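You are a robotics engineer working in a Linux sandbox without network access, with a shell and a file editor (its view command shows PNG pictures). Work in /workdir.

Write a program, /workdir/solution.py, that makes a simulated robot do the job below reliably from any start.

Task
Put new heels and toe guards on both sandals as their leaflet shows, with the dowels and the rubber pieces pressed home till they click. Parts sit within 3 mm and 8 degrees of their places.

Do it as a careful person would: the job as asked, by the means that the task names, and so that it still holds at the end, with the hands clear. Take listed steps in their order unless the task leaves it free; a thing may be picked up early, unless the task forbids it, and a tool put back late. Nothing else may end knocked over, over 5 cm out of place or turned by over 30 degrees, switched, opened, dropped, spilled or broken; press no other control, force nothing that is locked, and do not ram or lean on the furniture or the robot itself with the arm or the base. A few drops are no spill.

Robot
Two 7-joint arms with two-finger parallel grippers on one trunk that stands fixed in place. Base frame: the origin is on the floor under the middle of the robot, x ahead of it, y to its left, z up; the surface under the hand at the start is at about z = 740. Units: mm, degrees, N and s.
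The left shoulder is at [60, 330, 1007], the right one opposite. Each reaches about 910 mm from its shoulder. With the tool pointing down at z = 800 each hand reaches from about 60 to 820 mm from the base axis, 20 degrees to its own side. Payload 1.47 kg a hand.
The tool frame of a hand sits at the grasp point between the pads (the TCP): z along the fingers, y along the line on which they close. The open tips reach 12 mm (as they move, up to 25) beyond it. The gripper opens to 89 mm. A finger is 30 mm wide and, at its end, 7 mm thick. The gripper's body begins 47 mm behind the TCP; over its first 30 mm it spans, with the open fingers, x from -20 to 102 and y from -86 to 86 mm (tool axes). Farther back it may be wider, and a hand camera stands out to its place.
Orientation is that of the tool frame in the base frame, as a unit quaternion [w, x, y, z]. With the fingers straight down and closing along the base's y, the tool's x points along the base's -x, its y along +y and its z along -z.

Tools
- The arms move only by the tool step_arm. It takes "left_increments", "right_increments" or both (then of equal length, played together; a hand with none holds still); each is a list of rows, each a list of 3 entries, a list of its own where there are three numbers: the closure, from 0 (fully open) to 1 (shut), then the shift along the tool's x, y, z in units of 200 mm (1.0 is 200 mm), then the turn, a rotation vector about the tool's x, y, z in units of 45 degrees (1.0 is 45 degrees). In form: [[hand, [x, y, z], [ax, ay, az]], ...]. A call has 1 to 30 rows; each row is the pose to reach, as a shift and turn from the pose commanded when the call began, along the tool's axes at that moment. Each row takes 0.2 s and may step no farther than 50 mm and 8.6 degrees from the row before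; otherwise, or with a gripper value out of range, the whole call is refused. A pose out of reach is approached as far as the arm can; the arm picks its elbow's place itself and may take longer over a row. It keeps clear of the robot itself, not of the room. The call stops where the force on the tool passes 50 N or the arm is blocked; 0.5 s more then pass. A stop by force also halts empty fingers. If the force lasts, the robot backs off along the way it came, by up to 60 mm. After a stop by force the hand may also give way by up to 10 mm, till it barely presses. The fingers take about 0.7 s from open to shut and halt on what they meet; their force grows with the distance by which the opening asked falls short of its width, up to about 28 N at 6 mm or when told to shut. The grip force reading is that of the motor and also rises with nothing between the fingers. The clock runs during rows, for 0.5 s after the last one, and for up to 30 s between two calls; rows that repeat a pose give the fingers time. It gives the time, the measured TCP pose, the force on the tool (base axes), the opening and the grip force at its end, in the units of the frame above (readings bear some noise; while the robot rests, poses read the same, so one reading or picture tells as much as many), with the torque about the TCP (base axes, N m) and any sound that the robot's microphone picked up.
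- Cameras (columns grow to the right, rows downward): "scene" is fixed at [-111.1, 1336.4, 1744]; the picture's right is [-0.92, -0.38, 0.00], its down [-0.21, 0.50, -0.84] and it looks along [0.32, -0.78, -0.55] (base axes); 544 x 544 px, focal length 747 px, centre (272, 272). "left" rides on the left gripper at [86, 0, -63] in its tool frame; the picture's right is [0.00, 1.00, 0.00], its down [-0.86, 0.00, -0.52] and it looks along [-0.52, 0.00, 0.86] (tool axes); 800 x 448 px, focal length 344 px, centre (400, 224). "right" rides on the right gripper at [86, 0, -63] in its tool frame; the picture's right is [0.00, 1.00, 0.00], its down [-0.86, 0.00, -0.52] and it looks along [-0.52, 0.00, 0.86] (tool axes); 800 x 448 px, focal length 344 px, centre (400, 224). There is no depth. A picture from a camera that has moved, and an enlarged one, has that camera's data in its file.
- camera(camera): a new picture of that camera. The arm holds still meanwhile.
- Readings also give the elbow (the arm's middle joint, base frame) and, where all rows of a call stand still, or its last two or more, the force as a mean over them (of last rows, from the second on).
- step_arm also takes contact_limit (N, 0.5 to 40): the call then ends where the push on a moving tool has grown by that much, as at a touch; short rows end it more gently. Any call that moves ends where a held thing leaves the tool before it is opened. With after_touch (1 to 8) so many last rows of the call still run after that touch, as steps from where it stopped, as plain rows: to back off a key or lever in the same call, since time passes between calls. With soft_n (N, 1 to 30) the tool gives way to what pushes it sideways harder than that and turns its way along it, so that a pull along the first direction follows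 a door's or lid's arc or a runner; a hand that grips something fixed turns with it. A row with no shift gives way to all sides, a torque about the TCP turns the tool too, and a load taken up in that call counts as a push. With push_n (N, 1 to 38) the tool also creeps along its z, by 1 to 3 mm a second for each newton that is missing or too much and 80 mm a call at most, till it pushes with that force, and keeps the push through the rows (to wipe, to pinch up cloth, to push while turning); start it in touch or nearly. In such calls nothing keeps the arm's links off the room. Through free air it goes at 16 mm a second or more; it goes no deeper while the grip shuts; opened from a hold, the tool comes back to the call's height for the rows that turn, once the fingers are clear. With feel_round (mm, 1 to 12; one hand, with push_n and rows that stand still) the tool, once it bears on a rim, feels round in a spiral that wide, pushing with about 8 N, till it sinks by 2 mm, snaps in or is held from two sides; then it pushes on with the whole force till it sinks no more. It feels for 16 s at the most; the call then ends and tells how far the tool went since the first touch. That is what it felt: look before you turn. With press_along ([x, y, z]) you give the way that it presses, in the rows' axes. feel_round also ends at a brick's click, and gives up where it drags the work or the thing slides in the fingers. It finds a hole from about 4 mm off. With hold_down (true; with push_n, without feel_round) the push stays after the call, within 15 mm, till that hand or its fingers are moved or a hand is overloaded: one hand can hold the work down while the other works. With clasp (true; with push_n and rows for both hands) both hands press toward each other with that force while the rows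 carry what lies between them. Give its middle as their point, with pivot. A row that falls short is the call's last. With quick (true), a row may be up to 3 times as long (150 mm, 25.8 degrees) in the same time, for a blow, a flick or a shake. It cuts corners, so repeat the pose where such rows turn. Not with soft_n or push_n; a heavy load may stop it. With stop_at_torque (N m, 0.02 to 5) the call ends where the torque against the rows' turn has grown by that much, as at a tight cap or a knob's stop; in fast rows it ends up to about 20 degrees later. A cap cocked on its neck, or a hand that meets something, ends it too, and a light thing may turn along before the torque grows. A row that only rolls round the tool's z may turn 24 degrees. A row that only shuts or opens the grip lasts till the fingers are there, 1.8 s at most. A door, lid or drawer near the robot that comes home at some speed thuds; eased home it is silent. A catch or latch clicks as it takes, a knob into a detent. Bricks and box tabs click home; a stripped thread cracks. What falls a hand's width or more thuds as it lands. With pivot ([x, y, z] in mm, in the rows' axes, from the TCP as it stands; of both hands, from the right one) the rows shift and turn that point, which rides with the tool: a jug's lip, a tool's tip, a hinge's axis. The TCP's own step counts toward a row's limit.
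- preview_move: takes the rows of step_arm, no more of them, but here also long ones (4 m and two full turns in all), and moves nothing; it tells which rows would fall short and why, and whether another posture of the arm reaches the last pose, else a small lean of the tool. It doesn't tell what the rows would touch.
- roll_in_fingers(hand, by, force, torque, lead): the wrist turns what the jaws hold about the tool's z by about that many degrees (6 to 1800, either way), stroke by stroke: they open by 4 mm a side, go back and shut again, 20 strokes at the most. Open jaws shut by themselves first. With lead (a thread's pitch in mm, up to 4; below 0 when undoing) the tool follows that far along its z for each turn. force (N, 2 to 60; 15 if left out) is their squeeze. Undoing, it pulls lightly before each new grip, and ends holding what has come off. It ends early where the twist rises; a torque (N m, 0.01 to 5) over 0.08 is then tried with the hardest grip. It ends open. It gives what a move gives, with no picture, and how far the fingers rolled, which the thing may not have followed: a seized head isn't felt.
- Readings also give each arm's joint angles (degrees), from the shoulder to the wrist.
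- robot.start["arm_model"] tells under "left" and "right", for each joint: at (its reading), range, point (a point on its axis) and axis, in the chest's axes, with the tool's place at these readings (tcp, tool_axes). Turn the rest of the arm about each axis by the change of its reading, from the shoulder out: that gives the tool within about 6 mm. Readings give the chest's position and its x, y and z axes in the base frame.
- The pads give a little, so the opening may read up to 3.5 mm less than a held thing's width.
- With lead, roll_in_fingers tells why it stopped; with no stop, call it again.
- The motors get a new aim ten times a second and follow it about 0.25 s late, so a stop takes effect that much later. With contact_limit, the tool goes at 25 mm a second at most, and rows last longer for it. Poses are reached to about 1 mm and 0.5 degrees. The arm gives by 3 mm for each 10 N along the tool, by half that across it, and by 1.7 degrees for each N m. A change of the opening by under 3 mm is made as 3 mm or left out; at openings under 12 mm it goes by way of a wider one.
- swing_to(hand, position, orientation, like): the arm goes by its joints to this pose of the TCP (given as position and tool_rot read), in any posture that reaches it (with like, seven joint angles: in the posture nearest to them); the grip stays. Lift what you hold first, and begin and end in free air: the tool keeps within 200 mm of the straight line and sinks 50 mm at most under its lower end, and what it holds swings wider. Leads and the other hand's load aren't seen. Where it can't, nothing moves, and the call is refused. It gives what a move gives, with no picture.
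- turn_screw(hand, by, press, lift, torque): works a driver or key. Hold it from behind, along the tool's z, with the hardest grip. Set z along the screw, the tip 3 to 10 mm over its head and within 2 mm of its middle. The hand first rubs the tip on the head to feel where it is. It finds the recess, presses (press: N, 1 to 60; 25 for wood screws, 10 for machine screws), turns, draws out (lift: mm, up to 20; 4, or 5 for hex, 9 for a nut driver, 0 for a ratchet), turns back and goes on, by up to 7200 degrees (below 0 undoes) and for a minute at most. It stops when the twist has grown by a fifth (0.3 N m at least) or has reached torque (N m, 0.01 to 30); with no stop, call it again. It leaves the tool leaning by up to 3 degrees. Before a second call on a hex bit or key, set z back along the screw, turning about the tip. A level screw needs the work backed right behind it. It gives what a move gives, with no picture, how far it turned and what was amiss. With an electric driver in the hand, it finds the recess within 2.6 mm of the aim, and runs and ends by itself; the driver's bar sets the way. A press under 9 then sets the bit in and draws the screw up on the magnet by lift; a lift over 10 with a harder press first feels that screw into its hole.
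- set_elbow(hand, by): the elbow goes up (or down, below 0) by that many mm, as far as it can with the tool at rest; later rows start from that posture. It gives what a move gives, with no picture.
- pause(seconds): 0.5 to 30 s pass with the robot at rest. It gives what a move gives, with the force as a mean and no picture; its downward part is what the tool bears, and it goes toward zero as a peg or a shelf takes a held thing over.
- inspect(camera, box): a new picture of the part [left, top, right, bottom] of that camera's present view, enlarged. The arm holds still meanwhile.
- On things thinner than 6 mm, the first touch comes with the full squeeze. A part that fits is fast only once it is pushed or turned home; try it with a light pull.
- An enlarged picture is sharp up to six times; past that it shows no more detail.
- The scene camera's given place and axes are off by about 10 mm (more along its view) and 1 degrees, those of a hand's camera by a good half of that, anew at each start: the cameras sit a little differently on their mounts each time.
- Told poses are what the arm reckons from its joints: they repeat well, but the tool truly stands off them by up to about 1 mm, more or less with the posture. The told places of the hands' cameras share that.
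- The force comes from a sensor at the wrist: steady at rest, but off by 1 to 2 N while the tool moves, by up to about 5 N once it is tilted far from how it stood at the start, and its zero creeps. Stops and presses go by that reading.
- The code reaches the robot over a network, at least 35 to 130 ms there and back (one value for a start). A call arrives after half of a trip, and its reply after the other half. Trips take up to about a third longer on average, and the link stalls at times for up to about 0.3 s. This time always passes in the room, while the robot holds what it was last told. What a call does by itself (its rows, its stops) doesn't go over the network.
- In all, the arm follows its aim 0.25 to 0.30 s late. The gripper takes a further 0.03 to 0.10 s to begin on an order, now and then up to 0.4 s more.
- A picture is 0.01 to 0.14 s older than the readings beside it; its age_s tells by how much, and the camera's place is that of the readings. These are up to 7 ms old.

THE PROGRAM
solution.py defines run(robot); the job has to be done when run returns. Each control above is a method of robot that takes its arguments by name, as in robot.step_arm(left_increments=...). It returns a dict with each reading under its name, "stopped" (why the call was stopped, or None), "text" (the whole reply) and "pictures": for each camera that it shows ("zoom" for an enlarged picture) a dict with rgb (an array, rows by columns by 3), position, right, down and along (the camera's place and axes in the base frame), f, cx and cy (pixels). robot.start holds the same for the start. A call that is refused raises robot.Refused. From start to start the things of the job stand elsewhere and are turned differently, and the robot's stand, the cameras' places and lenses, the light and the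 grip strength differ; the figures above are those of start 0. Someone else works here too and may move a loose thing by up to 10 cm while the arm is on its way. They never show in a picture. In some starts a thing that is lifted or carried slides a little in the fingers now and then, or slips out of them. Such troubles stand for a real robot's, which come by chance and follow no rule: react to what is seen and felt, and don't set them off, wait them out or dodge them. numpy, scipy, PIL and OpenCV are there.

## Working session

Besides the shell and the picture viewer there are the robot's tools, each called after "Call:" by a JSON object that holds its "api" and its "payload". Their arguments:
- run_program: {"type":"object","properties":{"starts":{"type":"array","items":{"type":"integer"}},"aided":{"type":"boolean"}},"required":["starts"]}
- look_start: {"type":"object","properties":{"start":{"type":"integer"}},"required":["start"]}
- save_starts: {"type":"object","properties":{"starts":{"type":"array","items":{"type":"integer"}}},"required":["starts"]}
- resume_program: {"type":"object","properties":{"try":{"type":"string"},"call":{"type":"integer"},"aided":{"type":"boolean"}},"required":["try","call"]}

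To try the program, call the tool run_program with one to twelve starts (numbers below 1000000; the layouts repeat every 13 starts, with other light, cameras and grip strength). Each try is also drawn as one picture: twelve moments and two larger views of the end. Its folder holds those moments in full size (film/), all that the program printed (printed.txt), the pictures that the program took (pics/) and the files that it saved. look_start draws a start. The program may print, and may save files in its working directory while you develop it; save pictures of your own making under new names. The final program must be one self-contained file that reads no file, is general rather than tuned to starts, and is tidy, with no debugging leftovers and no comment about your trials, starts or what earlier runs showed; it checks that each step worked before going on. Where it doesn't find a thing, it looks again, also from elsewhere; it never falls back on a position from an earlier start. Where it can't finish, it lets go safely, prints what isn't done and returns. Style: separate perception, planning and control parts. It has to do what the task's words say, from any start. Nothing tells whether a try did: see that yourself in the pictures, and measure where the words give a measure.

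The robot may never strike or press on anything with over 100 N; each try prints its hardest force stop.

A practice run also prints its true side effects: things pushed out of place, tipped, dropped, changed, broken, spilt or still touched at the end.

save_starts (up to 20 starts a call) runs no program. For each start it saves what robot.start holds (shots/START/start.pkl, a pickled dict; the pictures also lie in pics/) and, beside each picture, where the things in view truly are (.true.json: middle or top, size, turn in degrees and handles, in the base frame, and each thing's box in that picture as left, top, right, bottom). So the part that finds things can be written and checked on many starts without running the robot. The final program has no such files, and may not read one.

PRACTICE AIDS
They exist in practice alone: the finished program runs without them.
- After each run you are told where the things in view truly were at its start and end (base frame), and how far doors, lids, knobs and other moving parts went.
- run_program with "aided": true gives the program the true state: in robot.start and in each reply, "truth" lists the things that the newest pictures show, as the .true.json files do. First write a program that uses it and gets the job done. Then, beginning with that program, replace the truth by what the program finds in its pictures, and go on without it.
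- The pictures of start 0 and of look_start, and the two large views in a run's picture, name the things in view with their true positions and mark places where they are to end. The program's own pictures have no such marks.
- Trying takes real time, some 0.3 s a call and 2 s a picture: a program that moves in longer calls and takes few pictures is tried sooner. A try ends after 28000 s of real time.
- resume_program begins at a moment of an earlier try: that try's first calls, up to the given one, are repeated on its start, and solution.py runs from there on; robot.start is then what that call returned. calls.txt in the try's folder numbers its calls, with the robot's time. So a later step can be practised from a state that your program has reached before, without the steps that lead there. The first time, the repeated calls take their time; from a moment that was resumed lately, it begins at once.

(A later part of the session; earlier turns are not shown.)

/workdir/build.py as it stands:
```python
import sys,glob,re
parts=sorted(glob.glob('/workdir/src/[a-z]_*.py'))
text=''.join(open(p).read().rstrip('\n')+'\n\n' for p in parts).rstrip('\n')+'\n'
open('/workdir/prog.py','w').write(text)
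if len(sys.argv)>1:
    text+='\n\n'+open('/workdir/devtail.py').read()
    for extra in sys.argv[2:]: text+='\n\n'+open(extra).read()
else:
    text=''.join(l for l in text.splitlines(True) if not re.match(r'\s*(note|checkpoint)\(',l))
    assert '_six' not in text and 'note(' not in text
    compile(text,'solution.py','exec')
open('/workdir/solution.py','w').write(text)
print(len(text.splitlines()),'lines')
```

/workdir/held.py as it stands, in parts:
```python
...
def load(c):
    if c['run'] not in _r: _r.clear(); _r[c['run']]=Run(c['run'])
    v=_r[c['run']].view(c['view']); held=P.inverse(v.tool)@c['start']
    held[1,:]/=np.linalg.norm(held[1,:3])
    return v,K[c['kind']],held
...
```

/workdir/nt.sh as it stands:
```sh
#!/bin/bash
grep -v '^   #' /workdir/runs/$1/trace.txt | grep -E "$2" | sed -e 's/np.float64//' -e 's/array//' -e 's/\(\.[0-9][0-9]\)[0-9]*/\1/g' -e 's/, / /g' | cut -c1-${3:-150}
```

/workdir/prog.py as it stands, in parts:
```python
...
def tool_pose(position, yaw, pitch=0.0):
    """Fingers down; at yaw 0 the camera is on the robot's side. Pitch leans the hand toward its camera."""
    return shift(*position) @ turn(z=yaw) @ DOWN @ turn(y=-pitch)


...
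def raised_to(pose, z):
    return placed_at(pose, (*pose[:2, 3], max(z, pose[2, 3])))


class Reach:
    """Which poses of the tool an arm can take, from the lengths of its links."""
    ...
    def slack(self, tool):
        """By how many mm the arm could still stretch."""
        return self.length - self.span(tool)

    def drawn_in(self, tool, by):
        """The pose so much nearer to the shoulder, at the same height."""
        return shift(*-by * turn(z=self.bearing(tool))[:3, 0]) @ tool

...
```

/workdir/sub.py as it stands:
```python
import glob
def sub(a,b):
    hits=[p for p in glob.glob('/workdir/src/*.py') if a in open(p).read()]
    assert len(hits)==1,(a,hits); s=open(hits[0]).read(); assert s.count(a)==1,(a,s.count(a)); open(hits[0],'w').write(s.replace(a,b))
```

```bash
cd /workdir && tail -14 runs/042_start504/trace.txt | cut -c1-330; echo; cat runs/042_start*/trace.txt | grep -E "^END True" | awk '{print $4}' | sort -n | awk '{a[NR]=$1} END {print NR, a[1], a[int(NR/2)], a[int(NR*.9)], a[NR]}'; grep -h "snap\|click" runs/042_start*/trace.txt | sed -E 's/.*F \[[^,]*, [^,]*, ([^]]*)\] w ([0-9.]*).*/\1 \2/' | awk '{k=($2<1)?"press":(($2<15)?"dowel":"rubber"); n[k]++; s[k]+=$1; if($1>m[k])m[k]=$1} END {for(k in n) print k,n[k],s[k]/n[k],m[k]}'
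```

```text
   #424 r 1 732.5 [704.3, -119.5, 887.0] F [0.4, -0.4, 28.9] w 0.0 j7 13.8 ['stops so far: 1']
   #425 r 1 733.3 [704.6, -119.4, 887.2] F [-1.9, -0.9, 32.9] w 0.0 j7 13.9 ['stops so far: 1']
   #426 r 1 734.1 [704.5, -119.4, 887.2] F [-1.7, -0.7, 36.1] w 0.0 j7 13.8 ['stops so far: 1']
   #427 r 1 734.9 [704.4, -119.5, 887.2] F [-1.2, -0.8, 39.1] w 0.0 j7 13.8 ['stops so far: 1']
END False 0.14 38.3
   #428 r 10 737.6 [704.4, -119.5, 887.7] F [-1.1, 0.0, 4.1] w 0.0 j7 13.9 ['stops so far: 1']
   #429 r 4 739.0 [705.0, -119.6, 923.9] F [0.6, 0.0, 0.1] w 0.0 j7 14.3 ['stops so far: 1']
   #430 r 3 740.2 [704.9, -119.6, 923.7] F [0.5, 0.3, 0.6] w 0.0 j7 14.3 ['stops so far: 1']
   #431 r 2 741.4 [705.6, -119.9, 940.5] F [0.6, 0.2, 0.7] w 0.0 j7 14.5 ['stops so far: 1']
   #432 l 3 742.6 [451.0, 500.1, 1020.1] F [-0.1, 0.2, -0.1] w 61.2 j7 -107.2 ['stops so far: 1']
   #433 r 18 743.9 [704.8, -120.5, 1008.1] F [0.2, 0.0, 0.4] w 0.0 j7 16.4 ['stops so far: 1']
   #434 r 3 745.2 [704.3, -120.5, 1007.9] F [0.6, 0.1, 0.3] w 0.0 j7 16.4 ['stops so far: 1']
SHORT [254.3, -379.5, 12.1, 0.11, 0.34, 0.0] [19.9, 56.9, -8.4, 24.1, 7.1, 98.8, 16.4]
   #435 r 12 748.6 [450.5, -500.7, 1020.0] F [0.3, 0.6, 0.6] w 0.0 j7 -19.4 ['stops so far: 1']

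96 8.5 13.7 22.5 24.9
dowel 48 8.71042 11.1
rubber 48 18.7354 21.9
```

```bash
cd /workdir && grep -h "snap\|click" runs/0[123]*/trace.txt | grep "^   #" | sed -E 's/.*F \[[^,]*, [^,]*, ([^]]*)\] w ([0-9.-]*).*/\1 \2/' | awk '$2<1 {print $1}' | sort -n | tr '\n' ' '; echo; grep -h "snap\|click" runs/0[123]*/trace.txt | grep "^   #" | sed -E 's/.*F \[[^,]*, [^,]*, ([^]]*)\] w ([0-9.-]*).*/\1 \2/' | awk '$2>15 {print $1}' | sort -n | tail -20 | tr '\n' ' '
```

```text
3.6 17.7 20.1 22.1 
20.1 20.2 20.2 20.3 20.3 20.5 20.5 20.5 20.5 20.6 20.7 20.7 20.7 20.8 20.9 21.0 21.1 21.1 21.4 22.3 
```

```bash
cd /workdir && cat > /tmp/ed.py <<'EOF'
import sys; sys.path.insert(0,'/workdir')
from sub import sub
sub('''38.0 if kind.clicks else 20.0''','''30.0 if kind.clicks else 20.0''')
sub('''        self.aim = self.pose
        self.closure = 1.0''','''        self.home = self.aim = self.pose
        self.closure = 1.0''')
sub('''        over, onto = raised_to(self.aim, z), raised_to(goal, z)
''','''        over, onto = raised_to(self.aim, z), raised_to(goal, z)
        over = self.reach.drawn_in(over, 1.3 * max(min(self.reach.slack(self.aim), 6.0) - self.reach.slack(over), 0.0))
''')
sub('''[partial(self.crew.park, arm) for arm in self.crew.arms]''','''[partial(arm.travel, arm.home, arm.home[2, 3]) for arm in self.crew.arms]''')
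sub('''"""Leaves the hands empty and clear of everything."""''','''"""Leaves the hands empty, and high over the table where they began."""''')
EOF
python3 /tmp/ed.py && python3 build.py dev && python3 - <<'EOF'
import pickle,sys
sys.path.insert(0,'/workdir')
from prog import *
s=pickle.load(open('shots/504/start.pkl','rb'))
r=Reach(s['arm_model']['right'],s['chest position'])
for p in [(705,-120,940),(710,0,940),(710,0,925)]:
  for z in (940,1020,1140):
    aim=tool_pose(p,180); over=raised_to(aim,z)
    by=1.3*max(min(r.slack(aim),6)-r.slack(over),0)
    print(p,z,round(r.slack(aim)),round(r.slack(over)),round(by),round(r.slack(r.drawn_in(over,by))))
EOF
```

```text
2581 lines
(705, -120, 940) 940 20 20 0 20
(705, -120, 940) 1020 20 -7 17 9
(705, -120, 940) 1140 20 -63 90 11
(710, 0, 940) 940 -29 -29 0 -29
(710, 0, 940) 1020 -29 -54 33 -23
(710, 0, 940) 1140 -29 -107 102 -21
(710, 0, 925) 940 -25 -29 5 -24
(710, 0, 925) 1020 -25 -54 38 -19
(710, 0, 925) 1140 -25 -107 107 -17
```

```bash
cd /workdir && python3 build.py && python3 lint.py; awk 'length>120' solution.py | wc -l; grep -n "note(\|checkpoint\|open(" solution.py | head; cp solution.py old/final_043.py; cp -r src old/src_043
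```

```text
2469 lines
once: []
0
```

Call:
{"api": "run_program", "payload": {"starts": [600,601,602,603,604,605,606,607,608,609,610,611]}}

```text
start 600: the program ran to its end; ended at 626 s after 391 calls; force stops 0; side effects: none; picture: runs/043_start600/film.png
truly, at the start (base frame, mm): heel lift middle [379.0, 217.0, 744.0], turned 148.0 degrees; heel block middle [592.0, 195.0, 755.0], turned 135.0 degrees; heel lift middle [433.0, 131.0, 744.0], turned -78.0 degrees; heel block middle [682.0, 188.0, 755.0], turned -150.0 degrees; dowel middle [339.0, 90.0, 773.0], turned -88.0 degrees; dowel middle [340.0, 45.0, 773.0], turned -88.0 degrees; heel tip middle [694.0, -233.0, 745.0], turned -1.0 degrees; toe guard middle [525.0, -217.0, 745.0], turned 176.0 degrees; dowel middle [342.0, 0.0, 773.0], turned -88.0 degrees; dowel middle [343.0, -45.0, 773.0], turned -88.0 degrees; heel tip middle [449.0, -179.0, 745.0], turned 147.0 degrees; toe guard middle [598.0, -209.0, 745.0], turned -123.0 degrees; dowel block middle [341.0, 22.0, 751.0], turned -88.0 degrees; battery pack middle [400.0, 350.0, 751.0], turned -90.0 degrees; phone middle [510.0, 350.0, 779.0], turned -90.0 degrees; foam cover middle [580.0, 315.0, 766.0], turned -90.0 degrees
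truly, at the end (base frame, mm): heel lift middle [479.0, -70.0, 819.0], turned -90.0 degrees; heel block middle [478.0, -69.0, 838.0], turned -90.0 degrees; heel lift middle [479.0, 51.0, 819.0], turned -89.0 degrees; heel block middle [479.0, 51.0, 838.0], turned -90.0 degrees; dowel middle [480.0, -81.0, 831.0], turned -90.0 degrees; dowel middle [480.0, -59.0, 831.0], turned -89.0 degrees; heel tip middle [479.0, -70.0, 859.0], turned -90.0 degrees; toe guard middle [659.0, 50.0, 858.0], turned -90.0 degrees; heel tip middle [479.0, 50.0, 859.0], turned -90.0 degrees; toe guard middle [659.0, -70.0, 858.0], turned -90.0 degrees; dowel block middle [341.0, 22.0, 751.0], turned -88.0 degrees; battery pack middle [400.0, 350.0, 751.0], turned -90.0 degrees; phone middle [510.0, 350.0, 779.0], turned -90.0 degrees; foam cover middle [580.0, 315.0, 766.0], turned -90.0 degrees
All parts are on.

start 601: the program ran to its end; ended at 1257 s after 535 calls; force stops 0; side effects: none; picture: runs/043_start601/film.png
truly, at the start (base frame, mm): heel lift middle [255.0, 199.0, 744.0], turned -8.0 degrees; heel block middle [482.0, 148.0, 755.0], turned 5.0 degrees; heel lift middle [379.0, 177.0, 744.0], turned -39.0 degrees; heel block middle [563.0, 202.0, 755.0], turned -173.0 degrees; dowel middle [318.0, 78.0, 773.0], turned -91.0 degrees; dowel middle [317.0, 33.0, 773.0], turned -91.0 degrees; heel tip middle [405.0, -239.0, 745.0], turned -154.0 degrees; toe guard middle [236.0, -128.0, 745.0], turned -98.0 degrees; dowel middle [316.0, -12.0, 773.0], turned -91.0 degrees; dowel middle [315.0, -57.0, 773.0], turned -91.0 degrees; heel tip middle [587.0, -197.0, 745.0], turned 40.0 degrees; toe guard middle [497.0, -188.0, 745.0], turned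 -83.0 degrees; foam cover middle [480.0, 315.0, 766.0], turned -90.0 degrees; phone middle [410.0, 350.0, 779.0], turned -90.0 degrees; upper pole middle [550.0, 305.0, 781.0], turned -90.0 degrees; microphone middle [480.0, 395.0, 786.0], turned -90.0 degrees
truly, at the end (base frame, mm): heel lift middle [379.0, -69.0, 819.0], turned -90.0 degrees; heel block middle [379.0, -69.0, 838.0], turned -89.0 degrees; heel lift middle [379.0, 50.0, 819.0], turned -90.0 degrees; heel block middle [379.0, 50.0, 838.0], turned -90.0 degrees; dowel middle [381.0, -81.0, 831.0], turned -120.0 degrees; dowel middle [380.0, -59.0, 831.0], turned -165.0 degrees; heel tip middle [379.0, 50.0, 859.0], turned -90.0 degrees; toe guard middle [559.0, -70.0, 858.0], turned -90.0 degrees; heel tip middle [603.0, -122.0, 745.0], turned 1.0 degrees; toe guard middle [560.0, 50.0, 858.0], turned -90.0 degrees; foam cover middle [480.0, 315.0, 766.0], turned -90.0 degrees; phone middle [410.0, 350.0, 779.0], turned -90.0 degrees; upper pole middle [550.0, 305.0, 781.0], turned -90.0 degrees; microphone middle [480.0, 395.0, 786.0], turned -90.0 degrees; ring light parts board middle [480.0, 350.0, 752.0], turned -90.0 degrees; dowel block middle [317.0, 10.0, 751.0], turned -91.0 degrees
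heel tip on the left sandal: the fingers shut to 38.8 mm, not to 49.7
heel tip on the left sandal: it left the fingers
heel tip on the left sandal: it left the fingers
heel tip on the right sandal: no heel tip is to be seen where a hand can take it
heel tip on the right sandal: no heel tip is to be seen where a hand can take it
heel tip on the right sandal: no heel tip is to be seen where a hand can take it
heel tip on the right sandal: no heel tip is to be seen where a hand can take it
heel tip on the right sandal: no heel tip is to be seen where a hand can take it
heel tip on the right sandal: no heel tip is to be seen where a hand can take it
Not done: heel tip on the right sandal

start 602: the program ran to its end; ended at 727 s after 439 calls; force stops 0; side effects: none; picture: runs/043_start602/film.png
truly, at the start (base frame, mm): heel lift middle [293.0, 190.0, 744.0], turned -168.0 degrees; heel block middle [314.0, 276.0, 755.0], turned -95.0 degrees; heel lift middle [392.0, 253.0, 744.0], turned -90.0 degrees; heel block middle [493.0, 219.0, 755.0], turned -14.0 degrees; dowel middle [294.0, 97.0, 773.0], turned -86.0 degrees; dowel middle [298.0, 52.0, 773.0], turned -86.0 degrees; heel tip middle [381.0, -164.0, 745.0], turned 6.0 degrees; toe guard middle [276.0, -119.0, 745.0], turned -1.0 degrees; dowel middle [301.0, 7.0, 773.0], turned -86.0 degrees; dowel middle [305.0, -38.0, 773.0], turned -86.0 degrees; heel tip middle [469.0, -132.0, 745.0], turned 152.0 degrees; toe guard middle [378.0, -94.0, 745.0], turned 44.0 degrees; foam cover middle [480.0, 365.0, 766.0], turned -90.0 degrees; phone middle [410.0, 400.0, 779.0], turned -90.0 degrees; upper pole middle [550.0, 355.0, 781.0], turned -90.0 degrees; microphone middle [480.0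, 445.0, 786.0], turned -90.0 degrees
truly, at the end (base frame, mm): heel lift middle [379.0, 100.0, 819.0], turned -90.0 degrees; heel block middle [379.0, 99.0, 838.0], turned -90.0 degrees; heel lift middle [378.0, -21.0, 819.0], turned -90.0 degrees; heel block middle [378.0, -21.0, 838.0], turned -89.0 degrees; dowel middle [380.0, -31.0, 831.0], turned -68.0 degrees; dowel middle [380.0, -9.0, 831.0], turned -89.0 degrees; heel tip middle [379.0, 100.0, 859.0], turned -90.0 degrees; toe guard middle [560.0, 100.0, 858.0], turned -90.0 degrees; dowel middle [380.0, 89.0, 831.0], turned -72.0 degrees; dowel middle [380.0, 111.0, 831.0], turned -90.0 degrees; heel tip middle [379.0, -20.0, 859.0], turned -90.0 degrees; toe guard middle [559.0, -20.0, 858.0], turned -90.0 degrees; foam cover middle [480.0, 365.0, 766.0], turned -90.0 degrees; phone middle [410.0, 400.0, 779.0], turned -90.0 degrees; upper pole middle [550.0, 355.0, 781.0], turned -90.0 degrees; microphone middle [480.0, 445.0, 786.0], turned -90.0 degrees
heel block on the left sandal: it left the fingers
All parts are on.

start 603: the program ran to its end; ended at 639 s after 404 calls; force stops 0; side effects: none; picture: runs/043_start603/film.png
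truly, at the start (base frame, mm): heel lift middle [274.0, 200.0, 744.0], turned 146.0 degrees; heel block middle [434.0, 188.0, 755.0], turned -91.0 degrees; heel lift middle [359.0, 160.0, 744.0], turned -89.0 degrees; heel block middle [573.0, 168.0, 755.0], turned -13.0 degrees; dowel middle [240.0, 63.0, 773.0], turned -94.0 degrees; dowel middle [237.0, 18.0, 773.0], turned -94.0 degrees; heel tip middle [403.0, -169.0, 745.0], turned -63.0 degrees; toe guard middle [251.0, -148.0, 745.0], turned 101.0 degrees; dowel middle [234.0, -27.0, 773.0], turned -94.0 degrees; dowel middle [231.0, -72.0, 773.0], turned -94.0 degrees; heel tip middle [566.0, -180.0, 745.0], turned -26.0 degrees; toe guard middle [323.0, -146.0, 745.0], turned -2.0 degrees; dowel block middle [235.0, -5.0, 751.0], turned -94.0 degrees; phone middle [410.0, 350.0, 779.0], turned -90.0 degrees; foam cover middle [480.0, 315.0, 766.0], turned -90.0 degrees; sandal leaflet middle [730.0, 53.0, 873.0], turned -92.0 degrees
truly, at the end (base frame, mm): heel lift middle [379.0, 50.0, 819.0], turned -90.0 degrees; heel block middle [379.0, 50.0, 838.0], turned -90.0 degrees; heel lift middle [378.0, -70.0, 819.0], turned -90.0 degrees; heel block middle [379.0, -71.0, 838.0], turned -90.0 degrees; dowel middle [380.0, -81.0, 831.0], turned -90.0 degrees; dowel middle [380.0, -59.0, 831.0], turned -89.0 degrees; heel tip middle [379.0, 50.0, 859.0], turned -90.0 degrees; toe guard middle [560.0, 50.0, 858.0], turned -90.0 degrees; dowel middle [380.0, 39.0, 831.0], turned -87.0 degrees; dowel middle [380.0, 61.0, 831.0], turned -90.0 degrees; heel tip middle [379.0, -70.0, 859.0], turned -90.0 degrees; toe guard middle [559.0, -70.0, 858.0], turned -90.0 degrees; dowel block middle [235.0,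 -5.0, 751.0], turned -94.0 degrees; phone middle [410.0, 350.0, 779.0], turned -90.0 degrees; foam cover middle [480.0, 315.0, 766.0], turned -90.0 degrees; sandal leaflet middle [730.0, 53.0, 873.0], turned -92.0 degrees
All parts are on.

start 604: the program ran to its end; ended at 590 s after 367 calls; force stops 0; side effects: none; picture: runs/043_start604/film.png
truly, at the start (base frame, mm): heel lift middle [311.0, 53.0, 744.0], turned 71.0 degrees; heel block middle [421.0, 50.0, 755.0], turned -122.0 degrees; heel lift middle [302.0, 151.0, 744.0], turned -147.0 degrees; heel block middle [509.0, 54.0, 755.0], turned -85.0 degrees; dowel middle [281.0, -21.0, 773.0], turned -78.0 degrees; dowel middle [291.0, -65.0, 773.0], turned -78.0 degrees; heel tip middle [431.0, -300.0, 745.0], turned -149.0 degrees; toe guard middle [290.0, -293.0, 745.0], turned -155.0 degrees; dowel middle [300.0, -109.0, 773.0], turned -78.0 degrees; dowel middle [310.0, -153.0, 773.0], turned -78.0 degrees; heel tip middle [529.0, -291.0, 745.0], turned -140.0 degrees; toe guard middle [358.0, -264.0, 745.0], turned -91.0 degrees; dowel block middle [296.0, -87.0, 751.0], turned -78.0 degrees; sandal leaflet middle [700.0, -45.0, 873.0], turned -89.0 degrees; phone middle [410.0, 250.0, 779.0], turned -90.0 degrees; foam cover middle [480.0, 215.0, 766.0], turned -90.0 degrees
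truly, at the end (base frame, mm): heel lift middle [378.0, -50.0, 819.0], turned -90.0 degrees; heel block middle [379.0, -51.0, 838.0], turned -90.0 degrees; heel lift middle [379.0, -170.0, 819.0], turned -90.0 degrees; heel block middle [379.0, -171.0, 838.0], turned -90.0 degrees; dowel middle [380.0, -181.0, 831.0], turned -90.0 degrees; dowel middle [380.0, -159.0, 831.0], turned -90.0 degrees; heel tip middle [379.0, -50.0, 859.0], turned -90.0 degrees; toe guard middle [559.0, -170.0, 858.0], turned -90.0 degrees; heel tip middle [379.0, -170.0, 859.0], turned -90.0 degrees; toe guard middle [559.0, -50.0, 858.0], turned -89.0 degrees; dowel block middle [296.0, -87.0, 751.0], turned -78.0 degrees; sandal leaflet middle [700.0, -45.0, 873.0], turned -89.0 degrees; phone middle [410.0, 250.0, 779.0], turned -90.0 degrees; foam cover middle [480.0, 215.0, 766.0], turned -90.0 degrees; battery pack middle [300.0, 250.0, 751.0], turned -90.0 degrees
All parts are on.

start 605: the program ran to its end; ended at 676 s after 393 calls; force stops 0; side effects: none; picture: runs/043_start605/film.png
truly, at the start (base frame, mm): heel lift middle [288.0, 195.0, 744.0], turned -5.0 degrees; heel block middle [599.0, 174.0, 755.0], turned 64.0 degrees; heel lift middle [413.0, 206.0, 744.0], turned -115.0 degrees; heel block middle [623.0, 266.0, 755.0], turned -161.0 degrees; dowel middle [338.0, 109.0, 773.0], turned -92.0 degrees; dowel middle [337.0, 64.0, 773.0], turned -92.0 degrees; heel tip middle [444.0, -113.0, 745.0], turned 6.0 degrees; toe guard middle [362.0, -167.0, 745.0], turned -1.0 degrees; dowel middle [335.0, 19.0, 773.0], turned -92.0 degrees; dowel middle [334.0, -26.0, 773.0], turned -92.0 degrees; heel tip middle [562.0, -160.0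, 745.0], turned 62.0 degrees; toe guard middle [290.0, -88.0, 745.0], turned -87.0 degrees; microphone middle [530.0, 445.0, 786.0], turned -90.0 degrees; phone middle [460.0, 400.0, 779.0], turned -90.0 degrees; foam cover middle [530.0, 365.0, 766.0], turned -90.0 degrees; lower pole middle [600.0, 445.0, 789.0], turned -90.0 degrees
truly, at the end (base frame, mm): heel lift middle [428.0, -20.0, 819.0], turned -91.0 degrees; heel block middle [428.0, 100.0, 838.0], turned -91.0 degrees; heel lift middle [428.0, 99.0, 819.0], turned -90.0 degrees; heel block middle [428.0, -20.0, 838.0], turned -90.0 degrees; dowel middle [430.0, -31.0, 831.0], turned -89.0 degrees; dowel middle [430.0, -9.0, 831.0], turned -90.0 degrees; heel tip middle [429.0, -20.0, 859.0], turned -90.0 degrees; toe guard middle [610.0, 100.0, 858.0], turned -90.0 degrees; dowel middle [430.0, 89.0, 831.0], turned -90.0 degrees; dowel middle [430.0, 111.0, 831.0], turned -90.0 degrees; heel tip middle [429.0, 100.0, 859.0], turned -90.0 degrees; toe guard middle [609.0, -20.0, 858.0], turned -90.0 degrees; microphone middle [530.0, 445.0, 786.0], turned -90.0 degrees; phone middle [460.0, 400.0, 779.0], turned -90.0 degrees; foam cover middle [530.0, 365.0, 766.0], turned -90.0 degrees; lower pole middle [600.0, 445.0, 789.0], turned -90.0 degrees
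heel block on the right sandal: it left the fingers
All parts are on.

start 606: the program ran to its end; ended at 835 s after 448 calls; force stops 0; side effects: none; picture: runs/043_start606/film.png
truly, at the start (base frame, mm): heel lift middle [297.0, 138.0, 744.0], turned 92.0 degrees; heel block middle [447.0, 193.0, 755.0], turned 112.0 degrees; heel lift middle [327.0, 247.0, 744.0], turned -177.0 degrees; heel block middle [546.0, 137.0, 755.0], turned 129.0 degrees; dowel middle [288.0, 52.0, 773.0], turned -97.0 degrees; dowel middle [283.0, 7.0, 773.0], turned -97.0 degrees; heel tip middle [627.0, -229.0, 745.0], turned 98.0 degrees; toe guard middle [448.0, -182.0, 745.0], turned 40.0 degrees; dowel middle [277.0, -38.0, 773.0], turned -97.0 degrees; dowel middle [271.0, -82.0, 773.0], turned -97.0 degrees; heel tip middle [532.0, -148.0, 745.0], turned -117.0 degrees; toe guard middle [551.0, -219.0, 745.0], turned -169.0 degrees; dowel block middle [280.0, -15.0, 751.0], turned -97.0 degrees; phone middle [410.0, 350.0, 779.0], turned -90.0 degrees; sandal leaflet middle [718.0, 31.0, 873.0], turned -89.0 degrees; foam cover middle [480.0, 315.0, 766.0], turned -90.0 degrees
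truly, at the end (base frame, mm): heel lift middle [378.0, 50.0, 819.0], turned -90.0 degrees; heel block middle [379.0, 50.0, 838.0], turned -90.0 degrees; heel lift middle [378.0, -71.0, 819.0], turned -90.0 degrees; heel block middle [378.0, -70.0, 838.0], turned -91.0 degrees; dowel middle [380.0, -81.0, 831.0], turned -89.0 degrees; dowel middle [380.0, -59.0, 831.0], turned -90.0 degrees; heel tip middle [379.0, 50.0, 859.0], turned -90.0 degrees; toe guard middle [559.0, -70.0, 858.0], turned -90.0 degrees; dowel middle [380.0, 39.0, 831.0], turned -90.0 degrees; dowel middle [380.0, 61.0, 831.0], turned -90.0 degrees; heel tip middle [379.0, -70.0, 859.0], turned -90.0 degrees; toe guard middle [560.0, 50.0, 858.0], turned -90.0 degrees; dowel block middle [280.0, -15.0, 751.0], turned -97.0 degrees; phone middle [410.0, 350.0, 779.0], turned -90.0 degrees; sandal leaflet middle [718.0, 31.0, 873.0], turned -89.0 degrees; upper pole middle [550.0, 305.0, 781.0], turned -90.0 degrees
heel tip on the right sandal: the fingers shut to 39.3 mm, not to 49.7
heel tip on the right sandal: something is in the fingers' way to the heel tip
heel tip on the right sandal: something is in the fingers' way to the heel tip
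heel tip on the right sandal: something is in the fingers' way to the heel tip
All parts are on.

start 607: the program ran to its end; ended at 592 s after 371 calls; force stops 0; side effects: none; picture: runs/043_start607/film.png
truly, at the start (base frame, mm): heel lift middle [301.0, 238.0, 744.0], turned 65.0 degrees; heel block middle [263.0, 154.0, 755.0], turned -77.0 degrees; heel lift middle [349.0, 148.0, 744.0], turned -135.0 degrees; heel block middle [453.0, 181.0, 755.0], turned -29.0 degrees; dowel middle [274.0, 65.0, 773.0], turned -89.0 degrees; dowel middle [275.0, 20.0, 773.0], turned -89.0 degrees; heel tip middle [457.0, -218.0, 745.0], turned -25.0 degrees; toe guard middle [242.0, -155.0, 745.0], turned 36.0 degrees; dowel middle [276.0, -25.0, 773.0], turned -89.0 degrees; dowel middle [277.0, -70.0, 773.0], turned -89.0 degrees; heel tip middle [543.0, -191.0, 745.0], turned 16.0 degrees; toe guard middle [327.0, -185.0, 745.0], turned -174.0 degrees; phone middle [410.0, 350.0, 779.0], turned -90.0 degrees; foam cover middle [480.0, 315.0, 766.0], turned -90.0 degrees; upper pole middle [550.0, 305.0, 781.0], turned -90.0 degrees; microphone middle [480.0, 395.0, 786.0], turned -90.0 degrees
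truly, at the end (base frame, mm): heel lift middle [379.0, 49.0, 819.0], turned -90.0 degrees; heel block middle [379.0, -71.0, 838.0], turned -90.0 degrees; heel lift middle [379.0, -71.0, 819.0], turned -90.0 degrees; heel block middle [379.0, 49.0, 838.0], turned -90.0 degrees; dowel middle [380.0, -81.0, 831.0], turned -90.0 degrees; dowel middle [380.0, -59.0, 831.0], turned -90.0 degrees; heel tip middle [379.0, 50.0, 859.0], turned -90.0 degrees; toe guard middle [559.0, -70.0, 858.0], turned -91.0 degrees; dowel middle [380.0, 39.0, 831.0], turned -90.0 degrees; dowel middle [380.0, 61.0, 831.0], turned -90.0 degrees; heel tip middle [379.0, -70.0, 859.0], turned -90.0 degrees; toe guard middle [560.0, 50.0, 858.0], turned -90.0 degrees; phone middle [410.0, 350.0, 779.0], turned -90.0 degrees; foam cover middle [480.0, 315.0, 766.0], turned -90.0 degrees; upper pole middle [550.0, 305.0, 781.0], turned -90.0 degrees; ring light parts board middle [480.0, 350.0, 752.0], turned -90.0 degrees
All parts are on.

start 608: the program ran to its end; ended at 706 s after 419 calls; force stops 0; side effects: none; picture: runs/043_start608/film.png
truly, at the start (base frame, mm): heel lift middle [413.0, 110.0, 744.0], turned -138.0 degrees; heel block middle [555.0, 119.0, 755.0], turned 125.0 degrees; heel lift middle [439.0, 203.0, 744.0], turned -84.0 degrees; heel block middle [708.0, 105.0, 755.0], turned 108.0 degrees; dowel middle [425.0, 7.0, 773.0], turned -90.0 degrees; dowel middle [425.0, -38.0, 773.0], turned -90.0 degrees; heel tip middle [685.0, -199.0, 745.0], turned 52.0 degrees; toe guard middle [426.0, -189.0, 745.0], turned -149.0 degrees; dowel middle [425.0, -83.0, 773.0], turned -90.0 degrees; dowel middle [425.0, -128.0, 773.0], turned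 -90.0 degrees; heel tip middle [638.0, -283.0, 745.0], turned 40.0 degrees; toe guard middle [512.0, -253.0, 745.0], turned -149.0 degrees; battery pack middle [450.0, 300.0, 751.0], turned -90.0 degrees; dowel block middle [425.0, -60.0, 751.0], turned -90.0 degrees; phone middle [560.0, 300.0, 779.0], turned -90.0 degrees; foam cover middle [630.0, 265.0, 766.0], turned -90.0 degrees
truly, at the end (base frame, mm): heel lift middle [529.0, 0.0, 819.0], turned -90.0 degrees; heel block middle [529.0, -1.0, 838.0], turned -90.0 degrees; heel lift middle [529.0, -120.0, 819.0], turned -91.0 degrees; heel block middle [529.0, -121.0, 838.0], turned -90.0 degrees; dowel middle [530.0, -131.0, 831.0], turned -90.0 degrees; dowel middle [530.0, -109.0, 831.0], turned -90.0 degrees; heel tip middle [529.0, -120.0, 859.0], turned -90.0 degrees; toe guard middle [709.0, -120.0, 858.0], turned -90.0 degrees; dowel middle [530.0, -11.0, 831.0], turned -90.0 degrees; dowel middle [530.0, 11.0, 831.0], turned -90.0 degrees; heel tip middle [529.0, 0.0, 859.0], turned -90.0 degrees; toe guard middle [709.0, 0.0, 858.0], turned -90.0 degrees; battery pack middle [450.0, 300.0, 751.0], turned -90.0 degrees; dowel block middle [425.0, -60.0, 751.0], turned -90.0 degrees; phone middle [560.0, 300.0, 779.0], turned -90.0 degrees; foam cover middle [630.0, 265.0, 766.0], turned -90.0 degrees
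toe guard on the right sandal: the fingers shut to 21.6 mm, not to 33.0
All parts are on.

start 609: the program ran to its end; ended at 683 s after 395 calls; force stops 0; side effects: none; picture: runs/043_start609/film.png
truly, at the start (base frame, mm): heel lift middle [263.0, 295.0, 744.0], turned 97.0 degrees; heel block middle [412.0, 199.0, 755.0], turned 41.0 degrees; heel lift middle [300.0, 200.0, 744.0], turned -21.0 degrees; heel block middle [537.0, 200.0, 755.0], turned 87.0 degrees; dowel middle [290.0, 70.0, 773.0], turned -89.0 degrees; dowel middle [291.0, 25.0, 773.0], turned -89.0 degrees; heel tip middle [487.0, -157.0, 745.0], turned 85.0 degrees; toe guard middle [248.0, -133.0, 745.0], turned -146.0 degrees; dowel middle [292.0, -20.0, 773.0], turned -89.0 degrees; dowel middle [293.0, -65.0, 773.0], turned -89.0 degrees; heel tip middle [564.0, -160.0, 745.0], turned 158.0 degrees; toe guard middle [326.0, -130.0, 745.0], turned -92.0 degrees; phone middle [410.0, 400.0, 779.0], turned -90.0 degrees; foam cover middle [480.0, 365.0, 766.0], turned -90.0 degrees; upper pole middle [550.0, 355.0, 781.0], turned -90.0 degrees; dowel block middle [291.0, 2.0, 751.0], turned -89.0 degrees
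truly, at the end (base frame, mm): heel lift middle [379.0, -20.0, 819.0], turned -90.0 degrees; heel block middle [379.0, -21.0, 838.0], turned -90.0 degrees; heel lift middle [379.0, 100.0, 819.0], turned -90.0 degrees; heel block middle [378.0, 99.0, 838.0], turned -89.0 degrees; dowel middle [380.0, -9.0, 831.0], turned -90.0 degrees; dowel middle [380.0, 89.0, 831.0], turned -69.0 degrees; heel tip middle [379.0, -20.0, 859.0], turned -90.0 degrees; toe guard middle [559.0, -20.0, 858.0], turned -90.0 degrees; dowel middle [380.0, 111.0, 831.0], turned -90.0 degrees; dowel middle [380.0, -31.0, 831.0], turned -90.0 degrees; heel tip middle [379.0, 100.0, 859.0], turned -90.0 degrees; toe guard middle [560.0, 100.0, 858.0], turned -90.0 degrees; phone middle [410.0, 400.0, 779.0], turned -90.0 degrees; foam cover middle [480.0, 365.0, 766.0], turned -90.0 degrees; upper pole middle [550.0, 355.0, 781.0], turned -90.0 degrees; microphone middle [480.0, 445.0, 786.0], turned -90.0 degrees
All parts are on.

start 610: the program ran to its end; ended at 611 s after 373 calls; force stops 0; side effects: none; picture: runs/043_start610/film.png
truly, at the start (base frame, mm): heel lift middle [273.0, 220.0, 744.0], turned -39.0 degrees; heel block middle [387.0, 143.0, 755.0], turned 109.0 degrees; heel lift middle [288.0, 129.0, 744.0], turned -68.0 degrees; heel block middle [528.0, 193.0, 755.0], turned 77.0 degrees; dowel middle [289.0, 53.0, 773.0], turned -92.0 degrees; dowel middle [287.0, 8.0, 773.0], turned -92.0 degrees; heel tip middle [479.0, -185.0, 745.0], turned -101.0 degrees; toe guard middle [374.0, -218.0, 745.0], turned -69.0 degrees; dowel middle [286.0, -37.0, 773.0], turned -92.0 degrees; dowel middle [284.0, -82.0, 773.0], turned -92.0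 degrees; heel tip middle [569.0, -225.0, 745.0], turned -147.0 degrees; toe guard middle [287.0, -192.0, 745.0], turned 76.0 degrees; phone middle [410.0, 350.0, 779.0], turned -90.0 degrees; foam cover middle [480.0, 315.0, 766.0], turned -90.0 degrees; microphone middle [480.0, 395.0, 786.0], turned -90.0 degrees; upper pole middle [550.0, 305.0, 781.0], turned -90.0 degrees
truly, at the end (base frame, mm): heel lift middle [378.0, -70.0, 819.0], turned -90.0 degrees; heel block middle [379.0, -71.0, 838.0], turned -90.0 degrees; heel lift middle [378.0, 50.0, 819.0], turned -90.0 degrees; heel block middle [379.0, 50.0, 838.0], turned -90.0 degrees; dowel middle [380.0, -81.0, 831.0], turned -90.0 degrees; dowel middle [380.0, -59.0, 831.0], turned -90.0 degrees; heel tip middle [379.0, 50.0, 859.0], turned -90.0 degrees; toe guard middle [559.0, 50.0, 858.0], turned -90.0 degrees; dowel middle [380.0, 39.0, 831.0], turned -90.0 degrees; dowel middle [380.0, 61.0, 831.0], turned -90.0 degrees; heel tip middle [379.0, -70.0, 859.0], turned -90.0 degrees; toe guard middle [559.0, -70.0, 858.0], turned -90.0 degrees; phone middle [410.0, 350.0, 779.0], turned -90.0 degrees; foam cover middle [480.0, 315.0, 766.0], turned -90.0 degrees; microphone middle [480.0, 395.0, 786.0], turned -90.0 degrees; upper pole middle [550.0, 305.0, 781.0], turned -90.0 degrees
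All parts are on.

start 611: the program ran to its end; ended at 646 s after 384 calls; force stops 0; side effects: none; picture: runs/043_start611/film.png
truly, at the start (base frame, mm): heel lift middle [288.0, 224.0, 744.0], turned -175.0 degrees; heel block middle [456.0, 162.0, 755.0], turned 76.0 degrees; heel lift middle [375.0, 205.0, 744.0], turned -89.0 degrees; heel block middle [554.0, 141.0, 755.0], turned -158.0 degrees; dowel middle [287.0, 84.0, 773.0], turned -107.0 degrees; dowel middle [274.0, 41.0, 773.0], turned -107.0 degrees; heel tip middle [467.0, -194.0, 745.0], turned 81.0 degrees; toe guard middle [255.0, -150.0, 745.0], turned -116.0 degrees; dowel middle [261.0, -2.0, 773.0], turned -107.0 degrees; dowel middle [248.0, -45.0, 773.0], turned -107.0 degrees; heel tip middle [565.0, -199.0, 745.0], turned 15.0 degrees; toe guard middle [377.0, -165.0, 745.0], turned -108.0 degrees; phone middle [410.0, 350.0, 779.0], turned -90.0 degrees; foam cover middle [480.0, 315.0, 766.0], turned -90.0 degrees; battery pack middle [300.0, 350.0, 751.0], turned -90.0 degrees; dowel block middle [267.0, 19.0, 751.0], turned -107.0 degrees
truly, at the end (base frame, mm): heel lift middle [378.0, -71.0, 819.0], turned -90.0 degrees; heel block middle [379.0, 49.0, 838.0], turned -89.0 degrees; heel lift middle [379.0, 50.0, 819.0], turned -89.0 degrees; heel block middle [379.0, -70.0, 838.0], turned -90.0 degrees; dowel middle [380.0, -81.0, 831.0], turned -90.0 degrees; dowel middle [380.0, -59.0, 831.0], turned -90.0 degrees; heel tip middle [379.0, 50.0, 859.0], turned -90.0 degrees; toe guard middle [559.0, -70.0, 858.0], turned -90.0 degrees; dowel middle [380.0, 39.0, 831.0], turned -90.0 degrees; dowel middle [380.0, 61.0, 831.0], turned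 -90.0 degrees; heel tip middle [379.0, -70.0, 859.0], turned -90.0 degrees; toe guard middle [559.0, 50.0, 858.0], turned -90.0 degrees; phone middle [410.0, 350.0, 779.0], turned -90.0 degrees; foam cover middle [480.0, 315.0, 766.0], turned -90.0 degrees; battery pack middle [300.0, 350.0, 751.0], turned -90.0 degrees; dowel block middle [268.0, 19.0, 751.0], turned -107.0 degrees
heel block on the right sandal: the fingers shut to 40.8 mm, not to 52.2
All parts are on.
```

```bash
cd /workdir && ls runs/043_start601/pics | grep png | wc -l && ls runs/043_start601/pics | grep png | tr '\n' ' ' | cut -c1-1500; cat t47.py | head -30; cat shots/510/pics/*scene.true.json | python3 -c "
import json,sys
d=json.load(sys.stdin)
for t in (d if isinstance(d,list) else d.get('things',d)):
    if 'leaflet' in str(t): print(t)
"
```

```text
103
000_left.png 000_right.png 000_scene.png 004_right.png 006_right.png 009_right.png 012_right.png 014_right.png 017_right.png 019_right.png 023_left.png 026_left.png 029_left.png 032_left.png 034_left.png 037_left.png 039_left.png 047_left.png 051_left.png 056_left.png 064_left.png 081_left.png 083_left.png 091_left.png 106_left.png 109_left.png 116_left.png 129_left.png 139_left.png 149_left.png 167_left.png 169_left.png 176_left.png 193_left.png 195_left.png 202_left.png 210_left.png 212_left.png 219_left.png 227_left.png 231_left.png 240_left.png 248_left.png 252_left.png 260_left.png 268_left.png 274_right.png 285_right.png 287_right.png 291_right.png 293_right.png 304_right.png 306_right.png 309_right.png 312_right.png 318_right.png 336_left.png 340_right.png 343_right.png 345_right.png 352_right.png 366_right.png 372_right.png 374_right.png 376_right.png 378_right.png 383_right.png 389_right.png 391_right.png 394_right.png 397_right.png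 399_right.png 404_right.png 406_right.png 408_right.png 412_right.png 418_right.png 424_right.png 440_right.png 444_right.png 450_right.png 465_right.png 524_right.png 526_right.png 528_right.png 532_right.png 534_right.png 538_right.png 541_right.png 543_right.png 547_right.png 553_right.png 555_right.png 557_right.png 559_right.png 562_right.png 568_right.png 570_right.png 572_right.png 575_right.png 577_right.png 579_right.png 582_right.png 
from off import *
from prog import *
import json
P.note=lambda *a:None
def pic(run,name,mount=MOUNT,opening=88.8):
    d=json.load(open(f'/workdir/runs/{run}/pics/{name}.json')); d['rgb']=cv2.imread(f'/workdir/runs/{run}/pics/{name}.png')[...,::-1]
    axes=np.array([d['right'],d['down'],d['along']]).T; R=axes@MOUNT[:3,:3].T
    return View(d,np.array(d['position'])-R@MOUNT[:3,3],opening,mount)
def names(run): return sorted((f.split('/')[-1][:-4] for f in glob.glob(f'/workdir/runs/{run}/pics/*.png')),key=lambda n:int(n.split('_')[0]))
if __name__=='__main__':
    run='037_start404'
    for n in ('000_left','000_right','028_right','055_right','077_right'):
        s=find_stand(pic(run,n),740); print(n,None if s is None else six(s))
    stand=find_stand(pic(run,'000_left'),740)
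    if stand is None: stand=find_stand(pic(run,'000_right'),740)
    for group in (['005','008','011','014','016','019'],['031','033','036','039','041','044']):
        S=[]
        for n in group:
            v=pic(run,n+'_right'); h=find_holes(v,stand,35.); S.append((v,h)); print(n,{k:p.round(1).tolist() for k,p in h.items()})
        m,s,e=calibrate(S,stand); print(six(inverse(MOUNT)@m),six(s),e)
        for v,h in S: print([((v.project(carry(s,HOLE_PLACES[k]))-p)*v.pixel_size(carry(s,HOLE_PLACES[k]))).round(1).tolist() for k,p in h.items()])
```

View /workdir/runs/043_start601/film.png

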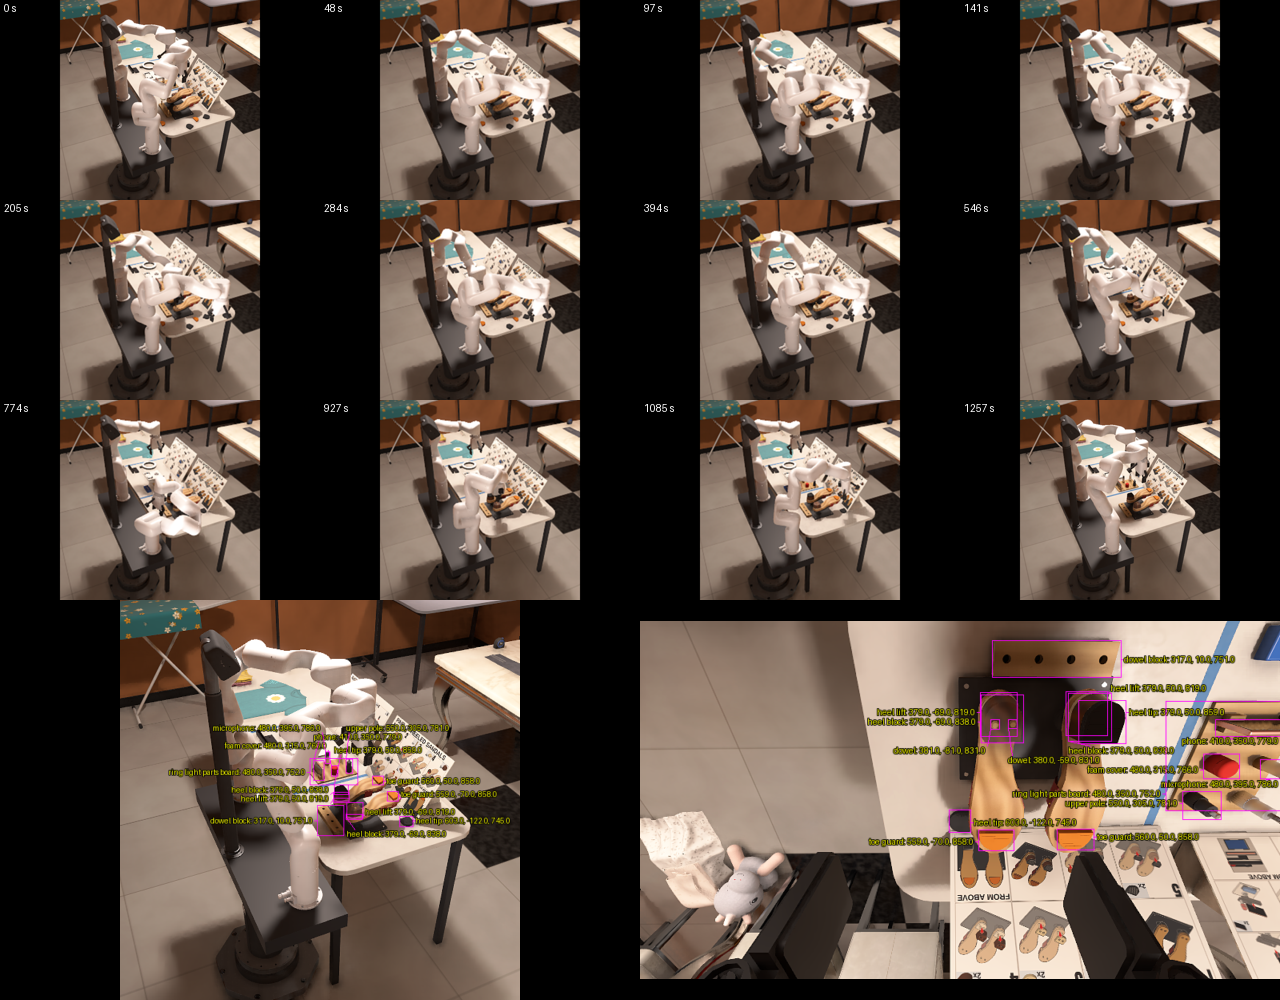

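```bash
cd /workdir && python3 build.py dev >/dev/null && python3 build.py && cmp solution.py old/final_043.py && python3 - <<'EOF'
import cv2,numpy as np,json
n=['274','285','287','291','293','304','394','397','399','404','406','408']
ims=[]
for k in n:
    im=cv2.imread(f'runs/043_start601/pics/{k}_right.png'); d=json.load(open(f'runs/043_start601/pics/{k}_right.json'))
    im=cv2.resize(im,(480,269)); cv2.putText(im,k+' '+str(np.round(d['position']).astype(int).tolist()),(4,16),0,.5,(0,255,0),1); ims.append(im)
cv2.imwrite('/tmp/s601.png',np.vstack([np.hstack(ims[i:i+3]) for i in range(0,12,3)]))
EOF
sed -n 268,412p runs/043_start601/calls.txt | cut -c1-60 | awk 'NR%1==0' | head -5
```

```text
2469 lines
268 510.3 s step_arm
269 510.4 s camera
270 518.4 s step_arm
271 518.5 s camera
272 519.4 s step_arm
```

View /tmp/s601.png

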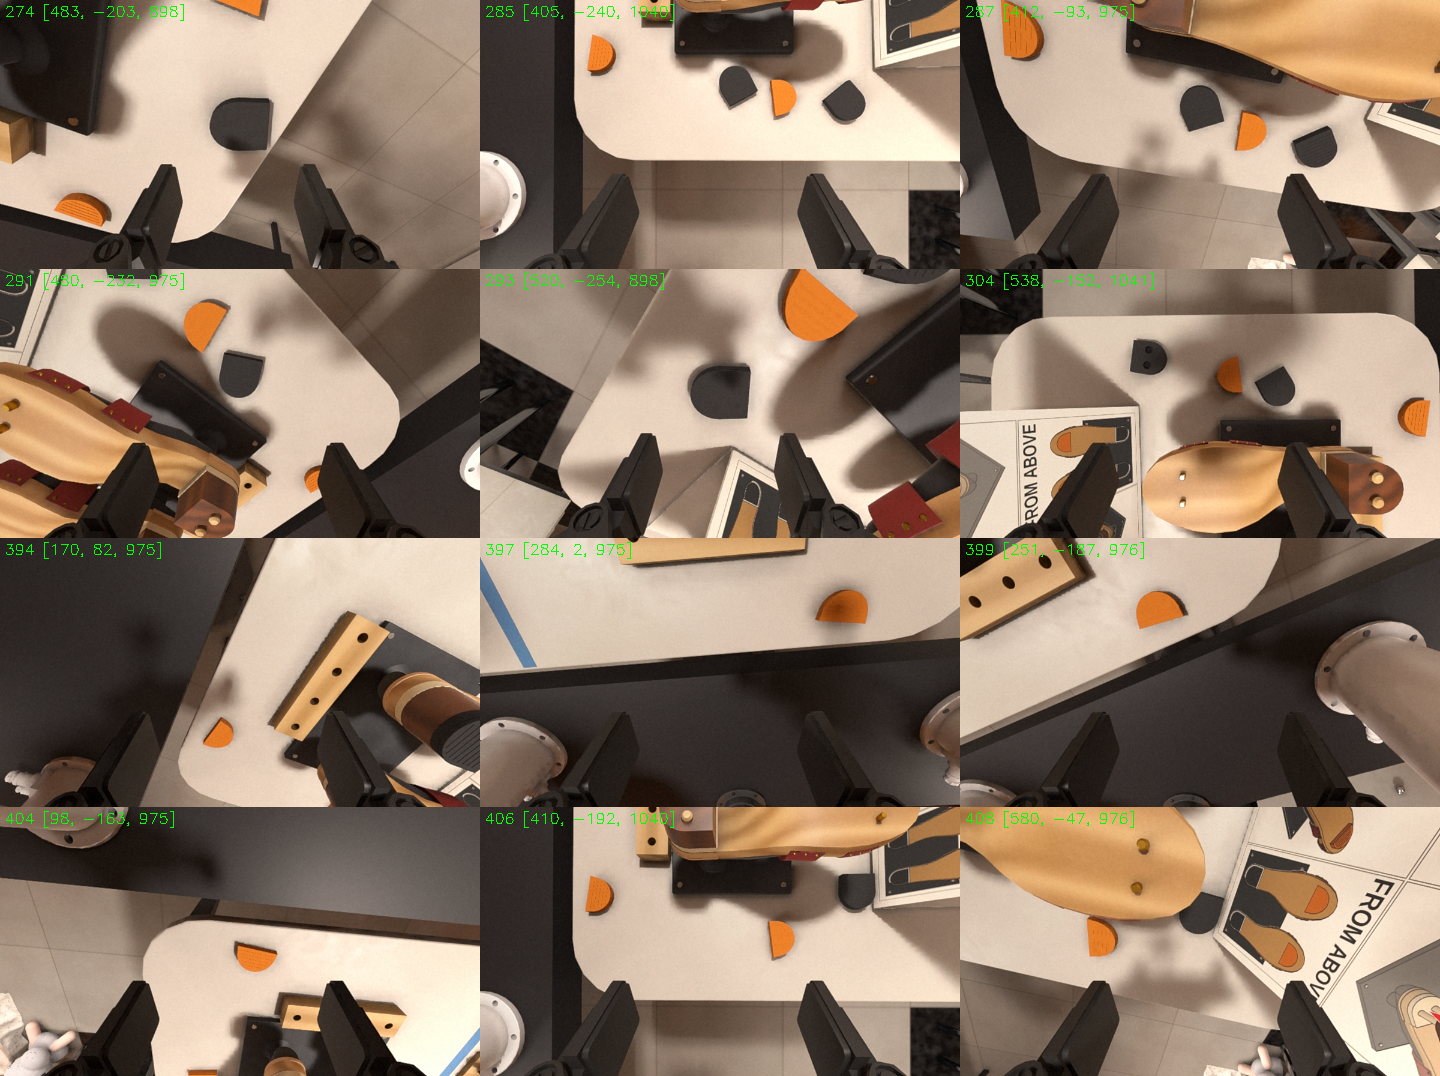

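```bash
cd /workdir && cat mc8.py; head -30 mc7.py; bash nt.sh 042_start510 "LEAFLET|CAL"
```

```text
from mc import *
R=[(23,7,64,-100,380),(29,-13,72,-100,380),(-4,-49,50,-105,380),(-5,37,175,-110,380),(40,-9,159,-81,380),(83,-13,50,-100,380)]
for x,y,yaw,rack,sx in R[int(sys.argv[1])::2]:
    b,arms=world(DOWEL,rack,(sx,-10),3); part=lying(b,DOWEL,x,y,yaw); b.loose.append(part)
    print(desc(b,part), 'rescue',plan_rescue(b,arms,part) is not None)
    print([(d.round(1).tolist(),len(t)) for d,f,t in strokes(b,arms,part)])
    print([(d.way.round()[:2].tolist(),round(lean_of(d.tool))) for d in drags_of(b,arms,part,72)],flush=True)
from mc import *
R=[(23,7,64,-100,380),(29,-13,72,-100,380),(-4,-49,50,-105,380),(-23,-19,104,-64,380),(40,-9,159,-81,380),(-28,4,37,-100,380)]
for x,y,yaw,rack,sx in R[int(sys.argv[1])::2]:
    b,arms=world(DOWEL,rack,(sx,-10),3); part=lying(b,DOWEL,x,y,yaw); b.loose.append(part)
    t=time.time(); d=plan_drag(b,arms,part)
    print(desc(b,part),('drag',d.thing.kind.name,round(d.cost,1),d.arm.side,yaw_and_lean(d.tool),d.way) if d else None,'%.0fs'%(time.time()-t),flush=True)
CAL right [4 4 4 4 4 4] [-0.85 -2.09 -0.71 -0.01 0.02 -0.23] [379.77 -10.18 815.2 0.0 0.0 -0.02] 0.08
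CAL left [4 4 4 4 4 4] [5.13 -1.49 1.6 -0.1 -0.52 0.12] [378.99 -10.12 815.48 0.0 0.0 -0.32] 0.13
LEAFLET [625.42 64.49 740.48 0.0 0.0 1.68] tape 266.0
```

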